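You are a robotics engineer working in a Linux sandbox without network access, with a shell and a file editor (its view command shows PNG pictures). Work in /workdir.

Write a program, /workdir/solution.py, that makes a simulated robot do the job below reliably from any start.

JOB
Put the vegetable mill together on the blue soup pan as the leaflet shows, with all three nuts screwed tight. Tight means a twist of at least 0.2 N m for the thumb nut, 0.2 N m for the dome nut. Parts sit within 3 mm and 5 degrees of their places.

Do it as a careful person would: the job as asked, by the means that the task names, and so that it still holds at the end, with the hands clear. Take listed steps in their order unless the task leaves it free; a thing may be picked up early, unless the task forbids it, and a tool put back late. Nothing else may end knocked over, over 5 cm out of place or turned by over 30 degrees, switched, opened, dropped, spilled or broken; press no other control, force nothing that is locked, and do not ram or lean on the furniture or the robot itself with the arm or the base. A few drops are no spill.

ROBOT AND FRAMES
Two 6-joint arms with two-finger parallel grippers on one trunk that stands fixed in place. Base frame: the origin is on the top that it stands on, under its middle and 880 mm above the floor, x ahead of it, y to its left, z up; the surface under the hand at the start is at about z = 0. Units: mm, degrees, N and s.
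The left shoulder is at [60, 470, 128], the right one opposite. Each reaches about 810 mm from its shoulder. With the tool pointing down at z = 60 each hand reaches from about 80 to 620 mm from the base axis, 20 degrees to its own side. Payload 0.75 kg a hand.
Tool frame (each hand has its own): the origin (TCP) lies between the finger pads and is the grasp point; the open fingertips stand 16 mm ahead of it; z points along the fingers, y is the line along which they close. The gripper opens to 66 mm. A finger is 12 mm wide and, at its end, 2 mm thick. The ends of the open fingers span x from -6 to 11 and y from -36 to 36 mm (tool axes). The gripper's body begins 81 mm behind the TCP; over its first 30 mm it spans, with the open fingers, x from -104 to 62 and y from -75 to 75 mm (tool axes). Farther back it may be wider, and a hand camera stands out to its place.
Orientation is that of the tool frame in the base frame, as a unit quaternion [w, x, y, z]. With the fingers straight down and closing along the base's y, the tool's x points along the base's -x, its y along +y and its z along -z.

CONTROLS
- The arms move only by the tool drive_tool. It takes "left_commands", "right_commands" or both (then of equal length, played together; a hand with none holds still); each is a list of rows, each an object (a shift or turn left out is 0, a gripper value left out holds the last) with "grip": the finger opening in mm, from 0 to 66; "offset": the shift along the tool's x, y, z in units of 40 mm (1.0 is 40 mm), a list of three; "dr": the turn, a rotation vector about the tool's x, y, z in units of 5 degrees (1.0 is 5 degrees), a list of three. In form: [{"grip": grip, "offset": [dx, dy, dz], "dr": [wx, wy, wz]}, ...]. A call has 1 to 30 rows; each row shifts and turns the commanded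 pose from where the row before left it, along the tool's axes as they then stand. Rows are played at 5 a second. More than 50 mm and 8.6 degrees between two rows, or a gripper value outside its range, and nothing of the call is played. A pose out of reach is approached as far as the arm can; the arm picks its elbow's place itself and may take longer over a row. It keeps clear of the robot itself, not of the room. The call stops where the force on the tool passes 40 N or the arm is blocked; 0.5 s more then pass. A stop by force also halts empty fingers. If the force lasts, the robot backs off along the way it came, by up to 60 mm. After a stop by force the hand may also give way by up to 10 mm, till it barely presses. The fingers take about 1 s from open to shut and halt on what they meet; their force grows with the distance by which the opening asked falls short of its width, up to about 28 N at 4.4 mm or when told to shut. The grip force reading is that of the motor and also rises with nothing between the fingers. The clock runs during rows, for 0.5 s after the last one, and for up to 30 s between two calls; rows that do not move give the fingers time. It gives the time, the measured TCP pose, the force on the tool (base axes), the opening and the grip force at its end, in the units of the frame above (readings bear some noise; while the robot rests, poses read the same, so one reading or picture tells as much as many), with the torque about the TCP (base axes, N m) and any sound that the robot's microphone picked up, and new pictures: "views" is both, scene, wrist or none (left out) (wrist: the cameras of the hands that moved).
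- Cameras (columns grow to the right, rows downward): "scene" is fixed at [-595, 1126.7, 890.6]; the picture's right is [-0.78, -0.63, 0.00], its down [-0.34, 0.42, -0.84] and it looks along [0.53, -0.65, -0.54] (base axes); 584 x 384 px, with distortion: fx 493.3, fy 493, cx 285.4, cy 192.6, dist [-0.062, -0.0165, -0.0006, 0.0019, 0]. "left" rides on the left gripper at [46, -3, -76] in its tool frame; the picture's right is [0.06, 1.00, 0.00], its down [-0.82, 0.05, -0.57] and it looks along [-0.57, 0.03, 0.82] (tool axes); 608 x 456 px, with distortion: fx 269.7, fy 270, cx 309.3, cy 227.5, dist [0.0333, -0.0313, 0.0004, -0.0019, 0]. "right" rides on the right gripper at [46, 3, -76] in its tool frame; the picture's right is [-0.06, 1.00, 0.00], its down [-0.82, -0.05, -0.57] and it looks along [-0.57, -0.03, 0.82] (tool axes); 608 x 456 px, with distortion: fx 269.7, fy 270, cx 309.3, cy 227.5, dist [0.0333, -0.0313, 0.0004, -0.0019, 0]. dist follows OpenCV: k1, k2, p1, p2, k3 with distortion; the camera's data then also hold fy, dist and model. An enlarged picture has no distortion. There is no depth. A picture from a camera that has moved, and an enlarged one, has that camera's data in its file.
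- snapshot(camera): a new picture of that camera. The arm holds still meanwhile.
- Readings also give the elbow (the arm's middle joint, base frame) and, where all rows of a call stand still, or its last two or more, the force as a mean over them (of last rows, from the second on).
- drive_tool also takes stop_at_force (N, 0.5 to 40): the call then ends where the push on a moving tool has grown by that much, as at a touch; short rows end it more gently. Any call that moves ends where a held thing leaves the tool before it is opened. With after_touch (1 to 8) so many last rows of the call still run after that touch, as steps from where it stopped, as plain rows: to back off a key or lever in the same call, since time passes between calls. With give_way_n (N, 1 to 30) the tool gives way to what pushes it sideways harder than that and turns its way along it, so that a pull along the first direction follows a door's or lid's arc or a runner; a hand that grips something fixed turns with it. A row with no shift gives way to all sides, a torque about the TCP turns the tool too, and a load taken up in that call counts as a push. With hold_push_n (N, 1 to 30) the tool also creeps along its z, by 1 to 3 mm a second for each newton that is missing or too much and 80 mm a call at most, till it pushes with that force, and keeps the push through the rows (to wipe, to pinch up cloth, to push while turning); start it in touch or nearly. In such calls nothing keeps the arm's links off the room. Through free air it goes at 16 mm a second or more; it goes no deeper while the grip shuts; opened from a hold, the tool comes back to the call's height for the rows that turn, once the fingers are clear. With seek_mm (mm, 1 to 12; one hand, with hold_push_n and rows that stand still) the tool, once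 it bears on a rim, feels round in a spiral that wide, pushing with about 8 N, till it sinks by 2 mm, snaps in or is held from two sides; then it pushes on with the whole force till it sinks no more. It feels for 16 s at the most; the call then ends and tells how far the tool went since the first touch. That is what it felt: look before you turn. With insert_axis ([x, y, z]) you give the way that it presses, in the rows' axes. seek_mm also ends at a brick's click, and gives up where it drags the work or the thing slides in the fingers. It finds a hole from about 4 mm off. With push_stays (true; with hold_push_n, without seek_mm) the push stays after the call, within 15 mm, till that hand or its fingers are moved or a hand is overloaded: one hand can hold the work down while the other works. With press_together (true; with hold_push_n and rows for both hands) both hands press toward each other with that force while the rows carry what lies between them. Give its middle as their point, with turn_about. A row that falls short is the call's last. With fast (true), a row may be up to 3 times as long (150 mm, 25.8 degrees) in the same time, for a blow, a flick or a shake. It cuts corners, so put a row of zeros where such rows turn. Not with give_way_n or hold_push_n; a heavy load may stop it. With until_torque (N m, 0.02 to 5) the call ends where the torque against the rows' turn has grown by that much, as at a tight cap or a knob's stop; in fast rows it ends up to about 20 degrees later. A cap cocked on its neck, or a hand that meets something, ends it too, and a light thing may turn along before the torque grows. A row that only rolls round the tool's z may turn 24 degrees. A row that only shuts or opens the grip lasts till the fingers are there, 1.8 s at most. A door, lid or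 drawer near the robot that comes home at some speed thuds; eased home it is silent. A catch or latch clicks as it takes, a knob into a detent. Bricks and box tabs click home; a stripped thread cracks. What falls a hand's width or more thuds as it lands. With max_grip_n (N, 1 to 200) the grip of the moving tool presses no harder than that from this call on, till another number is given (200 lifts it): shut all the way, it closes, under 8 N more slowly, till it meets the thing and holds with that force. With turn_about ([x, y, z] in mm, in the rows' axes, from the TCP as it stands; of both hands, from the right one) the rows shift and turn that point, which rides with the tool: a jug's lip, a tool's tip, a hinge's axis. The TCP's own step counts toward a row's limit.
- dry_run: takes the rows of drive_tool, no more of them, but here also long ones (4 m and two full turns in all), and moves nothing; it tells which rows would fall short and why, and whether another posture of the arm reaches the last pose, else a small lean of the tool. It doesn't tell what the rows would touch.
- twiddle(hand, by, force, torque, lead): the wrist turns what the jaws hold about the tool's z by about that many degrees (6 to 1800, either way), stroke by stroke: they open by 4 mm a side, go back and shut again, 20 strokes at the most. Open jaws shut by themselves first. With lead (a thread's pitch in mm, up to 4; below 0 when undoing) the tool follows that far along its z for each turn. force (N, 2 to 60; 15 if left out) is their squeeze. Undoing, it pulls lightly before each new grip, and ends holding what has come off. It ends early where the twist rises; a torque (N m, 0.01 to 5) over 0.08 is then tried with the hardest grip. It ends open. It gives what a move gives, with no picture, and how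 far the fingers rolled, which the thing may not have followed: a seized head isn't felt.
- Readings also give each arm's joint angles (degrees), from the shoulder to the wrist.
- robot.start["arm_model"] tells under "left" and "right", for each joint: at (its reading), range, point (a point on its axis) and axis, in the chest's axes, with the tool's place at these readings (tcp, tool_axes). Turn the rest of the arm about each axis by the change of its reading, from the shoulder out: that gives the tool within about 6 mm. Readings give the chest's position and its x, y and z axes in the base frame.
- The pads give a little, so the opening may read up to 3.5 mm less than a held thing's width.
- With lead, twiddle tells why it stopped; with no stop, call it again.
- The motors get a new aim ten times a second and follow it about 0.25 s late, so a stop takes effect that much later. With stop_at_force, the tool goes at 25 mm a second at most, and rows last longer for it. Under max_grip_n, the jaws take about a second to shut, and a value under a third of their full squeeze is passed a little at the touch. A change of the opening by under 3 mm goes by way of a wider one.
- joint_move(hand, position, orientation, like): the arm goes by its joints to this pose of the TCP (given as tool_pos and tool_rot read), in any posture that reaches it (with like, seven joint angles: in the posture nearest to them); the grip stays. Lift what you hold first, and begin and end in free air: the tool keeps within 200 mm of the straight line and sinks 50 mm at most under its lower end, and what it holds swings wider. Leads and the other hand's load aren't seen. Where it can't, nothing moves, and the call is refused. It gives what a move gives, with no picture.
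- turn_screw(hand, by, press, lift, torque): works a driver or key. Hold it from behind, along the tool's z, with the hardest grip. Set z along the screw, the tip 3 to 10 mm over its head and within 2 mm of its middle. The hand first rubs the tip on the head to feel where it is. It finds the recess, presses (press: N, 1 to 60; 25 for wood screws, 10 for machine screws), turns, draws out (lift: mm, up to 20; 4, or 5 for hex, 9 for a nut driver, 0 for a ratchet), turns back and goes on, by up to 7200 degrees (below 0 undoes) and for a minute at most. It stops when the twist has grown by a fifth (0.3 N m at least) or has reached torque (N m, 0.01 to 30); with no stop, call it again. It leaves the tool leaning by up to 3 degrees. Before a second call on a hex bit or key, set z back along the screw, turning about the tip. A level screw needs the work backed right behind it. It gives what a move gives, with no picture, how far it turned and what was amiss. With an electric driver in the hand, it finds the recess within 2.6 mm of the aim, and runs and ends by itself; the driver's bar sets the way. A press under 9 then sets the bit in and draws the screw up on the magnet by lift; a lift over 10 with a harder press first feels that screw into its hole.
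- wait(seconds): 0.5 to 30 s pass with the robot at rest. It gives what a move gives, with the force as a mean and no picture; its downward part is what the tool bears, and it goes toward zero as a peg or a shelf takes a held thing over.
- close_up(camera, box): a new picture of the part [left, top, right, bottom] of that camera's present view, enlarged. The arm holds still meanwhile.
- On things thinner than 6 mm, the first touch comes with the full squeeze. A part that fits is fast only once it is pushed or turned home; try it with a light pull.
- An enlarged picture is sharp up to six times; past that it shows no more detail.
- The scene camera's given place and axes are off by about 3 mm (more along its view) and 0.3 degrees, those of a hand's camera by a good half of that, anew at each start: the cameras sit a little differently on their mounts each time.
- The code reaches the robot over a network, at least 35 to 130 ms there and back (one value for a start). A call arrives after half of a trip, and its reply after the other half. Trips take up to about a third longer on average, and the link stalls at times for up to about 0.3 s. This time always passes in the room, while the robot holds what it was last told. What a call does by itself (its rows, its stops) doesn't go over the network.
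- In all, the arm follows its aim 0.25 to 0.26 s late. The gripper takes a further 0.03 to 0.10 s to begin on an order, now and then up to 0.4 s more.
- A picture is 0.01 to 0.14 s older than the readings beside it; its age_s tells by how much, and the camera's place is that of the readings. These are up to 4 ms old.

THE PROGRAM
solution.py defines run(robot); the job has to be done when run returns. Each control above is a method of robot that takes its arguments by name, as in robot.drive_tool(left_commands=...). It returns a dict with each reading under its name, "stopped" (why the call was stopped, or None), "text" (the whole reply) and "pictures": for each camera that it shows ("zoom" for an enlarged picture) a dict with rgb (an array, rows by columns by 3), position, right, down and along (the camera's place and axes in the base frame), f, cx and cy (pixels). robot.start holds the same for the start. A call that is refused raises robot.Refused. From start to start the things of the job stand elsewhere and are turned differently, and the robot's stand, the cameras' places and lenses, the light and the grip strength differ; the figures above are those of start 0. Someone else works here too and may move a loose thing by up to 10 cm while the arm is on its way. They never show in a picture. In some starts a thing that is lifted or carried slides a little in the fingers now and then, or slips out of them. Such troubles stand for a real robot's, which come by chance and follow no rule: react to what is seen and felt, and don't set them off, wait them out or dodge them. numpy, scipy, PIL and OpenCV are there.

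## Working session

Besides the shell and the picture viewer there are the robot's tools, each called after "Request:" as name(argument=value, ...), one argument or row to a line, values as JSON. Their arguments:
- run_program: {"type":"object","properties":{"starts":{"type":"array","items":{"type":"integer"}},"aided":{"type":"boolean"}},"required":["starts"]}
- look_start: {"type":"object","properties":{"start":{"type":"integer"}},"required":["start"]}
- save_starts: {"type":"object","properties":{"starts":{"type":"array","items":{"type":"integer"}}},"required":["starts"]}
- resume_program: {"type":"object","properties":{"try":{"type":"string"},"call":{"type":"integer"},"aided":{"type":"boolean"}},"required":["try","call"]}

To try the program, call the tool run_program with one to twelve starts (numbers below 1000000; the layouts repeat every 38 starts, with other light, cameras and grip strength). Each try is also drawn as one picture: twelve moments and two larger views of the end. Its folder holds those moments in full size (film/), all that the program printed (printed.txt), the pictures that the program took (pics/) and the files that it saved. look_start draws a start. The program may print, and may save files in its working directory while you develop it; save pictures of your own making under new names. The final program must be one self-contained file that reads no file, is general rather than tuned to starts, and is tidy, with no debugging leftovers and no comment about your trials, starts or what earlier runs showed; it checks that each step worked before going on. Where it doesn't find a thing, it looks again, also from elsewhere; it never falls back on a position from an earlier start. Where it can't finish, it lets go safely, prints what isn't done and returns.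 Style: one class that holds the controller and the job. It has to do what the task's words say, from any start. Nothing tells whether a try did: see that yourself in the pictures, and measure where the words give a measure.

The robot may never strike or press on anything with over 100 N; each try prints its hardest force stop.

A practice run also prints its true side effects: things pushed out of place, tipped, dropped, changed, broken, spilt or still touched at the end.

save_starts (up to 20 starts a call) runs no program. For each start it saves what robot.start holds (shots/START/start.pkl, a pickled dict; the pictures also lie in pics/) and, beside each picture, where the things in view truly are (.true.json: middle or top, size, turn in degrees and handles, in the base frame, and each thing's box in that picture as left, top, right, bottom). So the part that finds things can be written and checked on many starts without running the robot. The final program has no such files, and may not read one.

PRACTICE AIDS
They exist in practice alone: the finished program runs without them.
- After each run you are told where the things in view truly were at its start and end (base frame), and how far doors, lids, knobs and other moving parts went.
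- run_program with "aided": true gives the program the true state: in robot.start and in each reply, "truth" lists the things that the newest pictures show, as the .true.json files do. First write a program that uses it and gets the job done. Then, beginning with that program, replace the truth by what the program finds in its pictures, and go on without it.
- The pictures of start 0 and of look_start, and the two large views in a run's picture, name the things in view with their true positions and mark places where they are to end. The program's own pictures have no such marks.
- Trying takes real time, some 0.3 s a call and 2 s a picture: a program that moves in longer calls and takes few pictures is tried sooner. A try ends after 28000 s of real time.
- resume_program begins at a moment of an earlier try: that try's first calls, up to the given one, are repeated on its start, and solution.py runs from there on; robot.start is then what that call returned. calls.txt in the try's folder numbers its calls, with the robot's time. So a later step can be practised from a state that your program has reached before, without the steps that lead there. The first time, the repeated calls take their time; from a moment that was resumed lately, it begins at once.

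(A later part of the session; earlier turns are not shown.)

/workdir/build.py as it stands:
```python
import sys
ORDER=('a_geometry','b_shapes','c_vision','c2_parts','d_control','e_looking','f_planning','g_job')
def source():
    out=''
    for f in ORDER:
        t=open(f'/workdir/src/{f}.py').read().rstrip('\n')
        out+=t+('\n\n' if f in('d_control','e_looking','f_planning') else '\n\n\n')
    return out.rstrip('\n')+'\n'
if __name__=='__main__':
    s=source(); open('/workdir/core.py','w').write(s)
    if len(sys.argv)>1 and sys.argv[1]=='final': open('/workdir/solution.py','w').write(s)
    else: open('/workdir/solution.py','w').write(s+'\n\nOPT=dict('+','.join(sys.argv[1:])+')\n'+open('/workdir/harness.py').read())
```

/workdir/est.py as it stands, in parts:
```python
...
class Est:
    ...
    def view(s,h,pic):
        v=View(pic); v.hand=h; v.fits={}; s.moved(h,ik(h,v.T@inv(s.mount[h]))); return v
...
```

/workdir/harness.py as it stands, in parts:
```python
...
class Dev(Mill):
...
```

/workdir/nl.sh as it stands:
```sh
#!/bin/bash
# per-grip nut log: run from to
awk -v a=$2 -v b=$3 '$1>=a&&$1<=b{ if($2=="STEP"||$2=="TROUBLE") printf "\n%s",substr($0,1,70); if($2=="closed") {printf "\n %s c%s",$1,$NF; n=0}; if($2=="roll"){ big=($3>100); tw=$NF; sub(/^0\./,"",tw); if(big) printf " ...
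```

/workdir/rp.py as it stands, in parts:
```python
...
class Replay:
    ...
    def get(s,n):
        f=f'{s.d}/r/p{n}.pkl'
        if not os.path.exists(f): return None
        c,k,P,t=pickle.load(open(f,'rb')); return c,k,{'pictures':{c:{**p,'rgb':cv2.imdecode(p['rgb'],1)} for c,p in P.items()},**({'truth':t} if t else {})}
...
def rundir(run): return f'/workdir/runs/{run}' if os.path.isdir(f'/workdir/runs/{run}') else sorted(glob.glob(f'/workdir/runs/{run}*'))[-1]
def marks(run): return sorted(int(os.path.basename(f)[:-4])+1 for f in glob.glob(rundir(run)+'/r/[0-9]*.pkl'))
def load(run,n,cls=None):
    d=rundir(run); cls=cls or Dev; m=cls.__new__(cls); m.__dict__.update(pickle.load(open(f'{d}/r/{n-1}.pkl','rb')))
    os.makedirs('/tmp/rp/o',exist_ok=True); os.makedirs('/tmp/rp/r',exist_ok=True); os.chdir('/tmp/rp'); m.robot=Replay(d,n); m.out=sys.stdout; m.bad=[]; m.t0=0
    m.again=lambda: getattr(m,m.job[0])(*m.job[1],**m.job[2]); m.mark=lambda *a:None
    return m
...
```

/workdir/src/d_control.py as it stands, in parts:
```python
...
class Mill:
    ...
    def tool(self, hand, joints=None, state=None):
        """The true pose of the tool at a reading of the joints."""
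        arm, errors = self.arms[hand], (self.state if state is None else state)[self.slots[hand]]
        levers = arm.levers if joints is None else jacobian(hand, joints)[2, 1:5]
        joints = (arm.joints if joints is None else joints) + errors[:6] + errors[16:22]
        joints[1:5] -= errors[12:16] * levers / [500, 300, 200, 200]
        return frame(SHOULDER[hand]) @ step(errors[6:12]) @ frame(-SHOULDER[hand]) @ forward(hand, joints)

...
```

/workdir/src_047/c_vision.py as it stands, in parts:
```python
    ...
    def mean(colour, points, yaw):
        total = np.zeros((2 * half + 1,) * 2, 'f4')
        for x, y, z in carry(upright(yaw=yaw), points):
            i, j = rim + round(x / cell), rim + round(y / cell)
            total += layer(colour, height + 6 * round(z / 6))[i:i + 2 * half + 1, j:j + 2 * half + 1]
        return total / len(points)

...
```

```bash
cd /workdir; cat > t_reg.py <<'E'
from rp import *
import io,re
class Q(Dev):
    def tie(s,view,name):
        a=s.tool(view.hand); r=Dev.tie(s,view,name); s.jump=norm(a[:3,3]-s.tool(view.hand)[:3,3]); s.big=name; return r
for r in sys.argv[1:]:
    log={}
    for l in open(rundir(r)+'/out.txt'):
        w=l.split()
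        if len(w)>2 and w[1]=='look': log[int(w[2])]=' '.join(w[4:])
    t0=time.time(); c=0
    for n in marks(r):
        m=load(r,n,Q)
        if m.job[0]!='look' or n not in log: continue
        m.out=io.StringIO(); m.jump=0; m.big=''; fits={}
        def flush(tag,names=(),m=m): fits.update(m.__dict__.pop('views')[0].fits)
        m.flush=flush; miss=m.again(); c+=1
        old={k.strip('*'):int(v) for k,v in (x.split(':') for x in log[n].split())}; new={k.replace(' ','')[:4]:round(v*100) for k,v in fits.items()}
        d=np.mean([new.get(k,0)-old[k] for k in old]) if old else 0
        if miss or m.jump>4 or abs(d)>14: print(r[-2:],n,'MISS'*bool(miss),m.big,'%.1f'%m.jump,'d%.0f'%d,' '.join(f'{k}:{old[k]}>{new.get(k)}' for k in old),flush=True)
    print(r,c,round(time.time()-t0),flush=True)
E
(timeout 560 python3 t_reg.py 047_start64 047_start41 047_start95 > /tmp/r1.txt 2>&1 &) ; (timeout 560 python3 t_reg.py 047_start51 047_start71 047_start42 > /tmp/r2.txt 2>&1 &); ./nl.sh 047_start95 520 900 | cut -c1-220; for r in 42 54 71 47; do ./nl.sh 047_start$r 0 2000 | awk '/fasten/{p=1} p' | grep "STEP fasten\|TROUBLE\| rel.*:.*:\|S q\|align" | cut -c1-250; done
```

```text
523 STEP fasten dome try 0 clock 701 cpu 67
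 534 c24.8
 574 c23.4 [ q159 rel0/z174/y-123/o1 Fz16 03]
 585 c23.4 [ q160 rel46/z174/y-126/o2 Fz3 08]
 596 c24.1 [ q160 rel93/z173/y-126/o1 Fz6 04]
 608 c23.4 [ q159 rel133/z172/y-122/o0 Fz9 02]
 619 c23.8 [ q159 rel179/z171/y-122/o1 Fz19 03]
 632 c23.8 [ q160 rel-131/z170/y-130/o2 Fz9 05]
 642 c24.5 [S q151 rel-73/z169/y-130/o1 Fz4 -0.07]
 651 c23.1 rel-73/z169/y-133/o1 Fz9 -73:08 -75:17 -79:15 -81:18 -85:20 -88:17 -92:15 -95:19 -99:20 -102:19 -106:23 -108:23 -112:21 -116:21 -119:24 -122:25 -126:27 -130:24 -133:21 -134:30 -138:32 -142:26 -146:30 -150:29
 686 c24.8 rel-150/z169/y-130/o2 Fz5 -150:09 -151:17 -151:16 -151:21 -151:27 -152:24 -153:22 -153:13 -153:09 -153:06 -153:19 -154:25 -154:30 -158:29
 711 c23.8 rel-158/z169/y-131/o2 Fz7 -158:07 -158:18 -158:19 -159:27 -159:23 -161:27 -164:35
729 STEP align_crank try 0 clock 975 cpu 78
 744 c23.1 [ q147 rel-164/z169/y-81/o2 Fz-0 -0.04]
 764 c23.4 rel-164/z169/y-91/o2 Fz6 -164:05 [ q-33 rel-164/z169/y-91/o2 Fz-1 01]
 782 c23.4 [ q156 rel-164/z169/y-44/o2 Fz6 07]
 801 c23.4 rel-164/z169/y-80/o2 Fz2 -164:07 -165:-0.02
 818 c23.4 rel-164/z169/y-88/o2 Fz4 -164:08 [ q-31 rel-164/z169/y-89/o3 Fz-1 -0.02]
825 STEP centre_bowl try 0 clock 1093 cpu 83
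 846 c24.8
869 STEP leave try 0 clock 1148 cpu 91
318 STEP fasten nut 1 try 0 clock 373 cpu 52
 407 c25.1 [S q60 rel-157/z155/y-84 Fz2 -0.14]
 415 c24.2 rel-160/z155/y-84 Fz2 -160:18 -164:20 -168:25 -171:28 -174:37 -178:38
428 STEP fasten nut 2 try 0 clock 535 cpu 56
 524 c25.3 [S q76 rel-10/z155/y-90 Fz1 -0.21]
 531 c25.5 rel-10/z155/y-90 Fz0 -10:08 -10:-0.01 -11:21 -13:18 -15:22 -19:33 -21:32 -24:32 -27:39
591 STEP fasten dome try 0 clock 753 cpu 66
 716 c24.2 [S q157 rel13/z169/y-141/o3 Fz1 -0.01]
 726 c23.5 rel13/z169/y-142/o2 Fz6 13:02 13:09 10:11 7:15 3:17 -1:17 -5:15 -8:19 -12:16 -16:18 -19:15 -23:19 -26:20 -30:24 -34:24 -36:25 -39:23 -42:26 -46:26 -50:26 -53:29 -56:22 -60:25 -64:29
 761 c24.2 rel-65/z169/y-144/o2 Fz3 -65:19 -65:24 -68:31 -69:25 -69:22 -70:31
 777 c23.3 rel-70/z169/y-144/o3 Fz14 -70:20 -71:22 -72:29 -75:34 -75:02
792 STEP align_crank try 0 clock 1029 cpu 78
293 STEP fasten nut 1 try 0 clock 357 cpu 56
 409 c24.3 [S q117 rel-113/z155/y-153 Fz2 -0.13]
 416 c25.1 rel-113/z155/y-153 Fz7 -113:-0.04 -114:14 -117:19 -119:11 -123:20 -126:27 -129:34 -132:36
431 STEP fasten nut 2 try 0 clock 554 cpu 65
 515 c24.6 [S q92 rel-84/z155/y-155 Fz1 -0.13]
 523 c25.8 rel-87/z156/y-155 Fz0 -87:18 -90:19 -94:24 -98:32 -102:31 -104:38
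585 STEP fasten dome try 0 clock 766 cpu 76
 700 c23.7 [S q145 rel-52/z169/y-128/o1 Fz0 -0.01]
 710 c23.7 rel-53/z169/y-132/o0 Fz16 -53:13 -56:15 -60:13 -63:17 -67:13 -71:16 -75:19 -78:17 -82:20 -86:24 -90:19 -94:19 -97:22 -100:23 -105:23 -109:22 -112:24 -116:23 -120:25 -124:27 -127:31 -131:27 -134:34
 742 c24.2 rel-136/z169/y-134/o1 Fz10 -136:28 -139:33 -143:31 -143:-0.02
756 STEP align_crank try 0 clock 1004 cpu 86
252 STEP fasten nut 1 try 0 clock 295 cpu 45
 338 c24.1 [S q126 rel-97/z155/y88 Fz-3 -0.17]
 346 c25.6 rel-98/z155/y89 Fz1 -98:15 -98:-0.01 -98:04 -99:15 -102:18 -105:19 -109:26 -112:30 -115:30 -118:36 -121:42
364 STEP fasten nut 2 try 0 clock 463 cpu 50
 451 c24.8 [S q92 rel105/z155/y88 Fz1 -0.14]
 459 c25.6 rel101/z155/y88 Fz-1 101:19 97:19 95:25 91:29 89:28 88:24 89:14 89:10 89:06 89:02 88:09 88:28 85:38
520 TROUBLE the crank does not go home @ ['fit_crank', 'install', 'pla
544 STEP fasten dome try 0 clock 700 cpu 62
 686 c23.4 [S q-148 rel-175/z169/y-131/o3 Fz4 -0.03] rel-174/z169/y-131/o3 Fz-2 -174:-0.03
 696 c24.5 rel-174/z169/y-135/o4 Fz9 -174:03 -174:08 -174:06 -174:-0.02 -174:10 -176:18 -180:17 177:17 173:17 169:18 166:19 161:22 159:22 155:25 151:31 148:25 144:28 141:24 138:28 134:28 129:31 125:32 121:28 119:33
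 732 c23.8 rel118/z169/y-138/o4 Fz7 118:15 117:25 114:27 111:30 108:30 105:36
 748 c23.8 rel104/z169/y-134/o4 Fz17 104:-0.02 104:17 104:-0.05
 760 c24.1 rel104/z169/y-135/o4 Fz1 104:00 104:11 104:24 104:32 103:26 101:34
777 STEP align_crank try 0 clock 1004 cpu 76
403 STEP fasten nut 1 try 0 clock 443 cpu 56
409 TROUBLE the nut 1 has moved @ ['fasten', 'install', 'pick', 'pick'
411 STEP fasten nut 1 try 1 clock 455 cpu 58
 495 c24.8 [S q66 rel172/z155/y175 Fz0 -0.17]
 502 c24.0 rel170/z155/y175 Fz0 170:23 167:21 164:29 161:31 158:34 154:40
515 STEP fasten nut 2 try 0 clock 612 cpu 63
 641 c24.8 [S q92 rel-16/z156/y176 Fz1 -0.24]
 649 c25.7 rel-17/z155/y175 Fz1 -17:29 -21:32 -24:37 -24:38 -24:-0.00
713 STEP fasten dome try 0 clock 874 cpu 77
 870 c24.0 [S q114 rel-4/z169/y-142/o0 Fz1 -0.03]
 879 c24.3 rel-3/z169/y-145/o1 Fz16 -3:02 -4:11 -4:05 -5:17 -8:17 -13:16 -16:13 -20:14 -24:20 -27:22 -31:21 -34:20 -38:25 -42:23 -46:21 -50:25 -54:19 -57:24 -60:25 -64:24 -68:30 -72:34
 913 c23.6 rel-74/z169/y-148/o1 Fz8 -74:26 -79:30 -82:31 -82:-0.01
927 STEP align_crank try 0 clock 1155 cpu 91
```

```bash
sleep 200; cat /tmp/r1.txt /tmp/r2.txt | cut -c1-170
```

```text
64 138  bowl 1.0 d20 padd:79>80 bowl:69>66 disc:0>62
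047_start64 218 64
41 82  bowl 5.9 d-1 bowl:73>72
41 92  pan 18.9 d-25 pan:47>79 bowl:68>68 disc:75>0 boar:58>0
41 95  pan 10.9 d12 bowl:69>69 pan:48>73
41 107  pan 14.3 d14 pan:52>79 bowl:71>71 disc:64>77 boar:53>70
41 109  pan 5.8 d4 bowl:71>71 pan:62>70
41 125  pan 10.8 d9 pan:54>81 bowl:67>67 disc:74>77 boar:58>65
41 127  pan 6.5 d7 bowl:67>67 pan:62>76
41 143  pan 6.8 d-8 pan:61>79 bowl:67>67 disc:76>77 boar:53>0
41 163  bowl 4.1 d-12 bowl:73>73 padd:60>23 spri:56>60 boar:55>40 bar:83>40 dome:0>21
41 276  board 19.3 d14 padd:54>74 nut2:27>26 boar:27>61 nut1:25>112 bar:45>7 spri:38>22
41 472  board 6.1 d20 boar:48>71 nut1:32>83 bar:75>81 dome:0>0
41 474  board 4.3 d6 boar:66>73 bar:78>81 nut1:35>43
047_start41 91 42
047_start95 157 48
51 633  bowl 6.3 d32 cran:62>63 padd:35>84 bowl:40>68 nut1:40>72 dome:40>47 bar:0>70 nut2:27>62 pan:25>62
047_start51 206 76
71 45  bowl 4.8 d-0 pan:65>65 bowl:73>72
71 582  bowl 4.6 d0 cran:72>73 padd:92>94 bowl:85>85 nut2:87>87 dome:59>58 bar:74>73 pan:68>68 boar:92>92
047_start71 142 42
047_start42 153 48
```

```bash
cd /workdir; python3 build.py bad=8 && python3 -c "import ast;ast.parse(open('solution.py').read())" && df -h /workdir | tail -1
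```

```text
/dev/vda        252G  9.3G   72G  12% /
```

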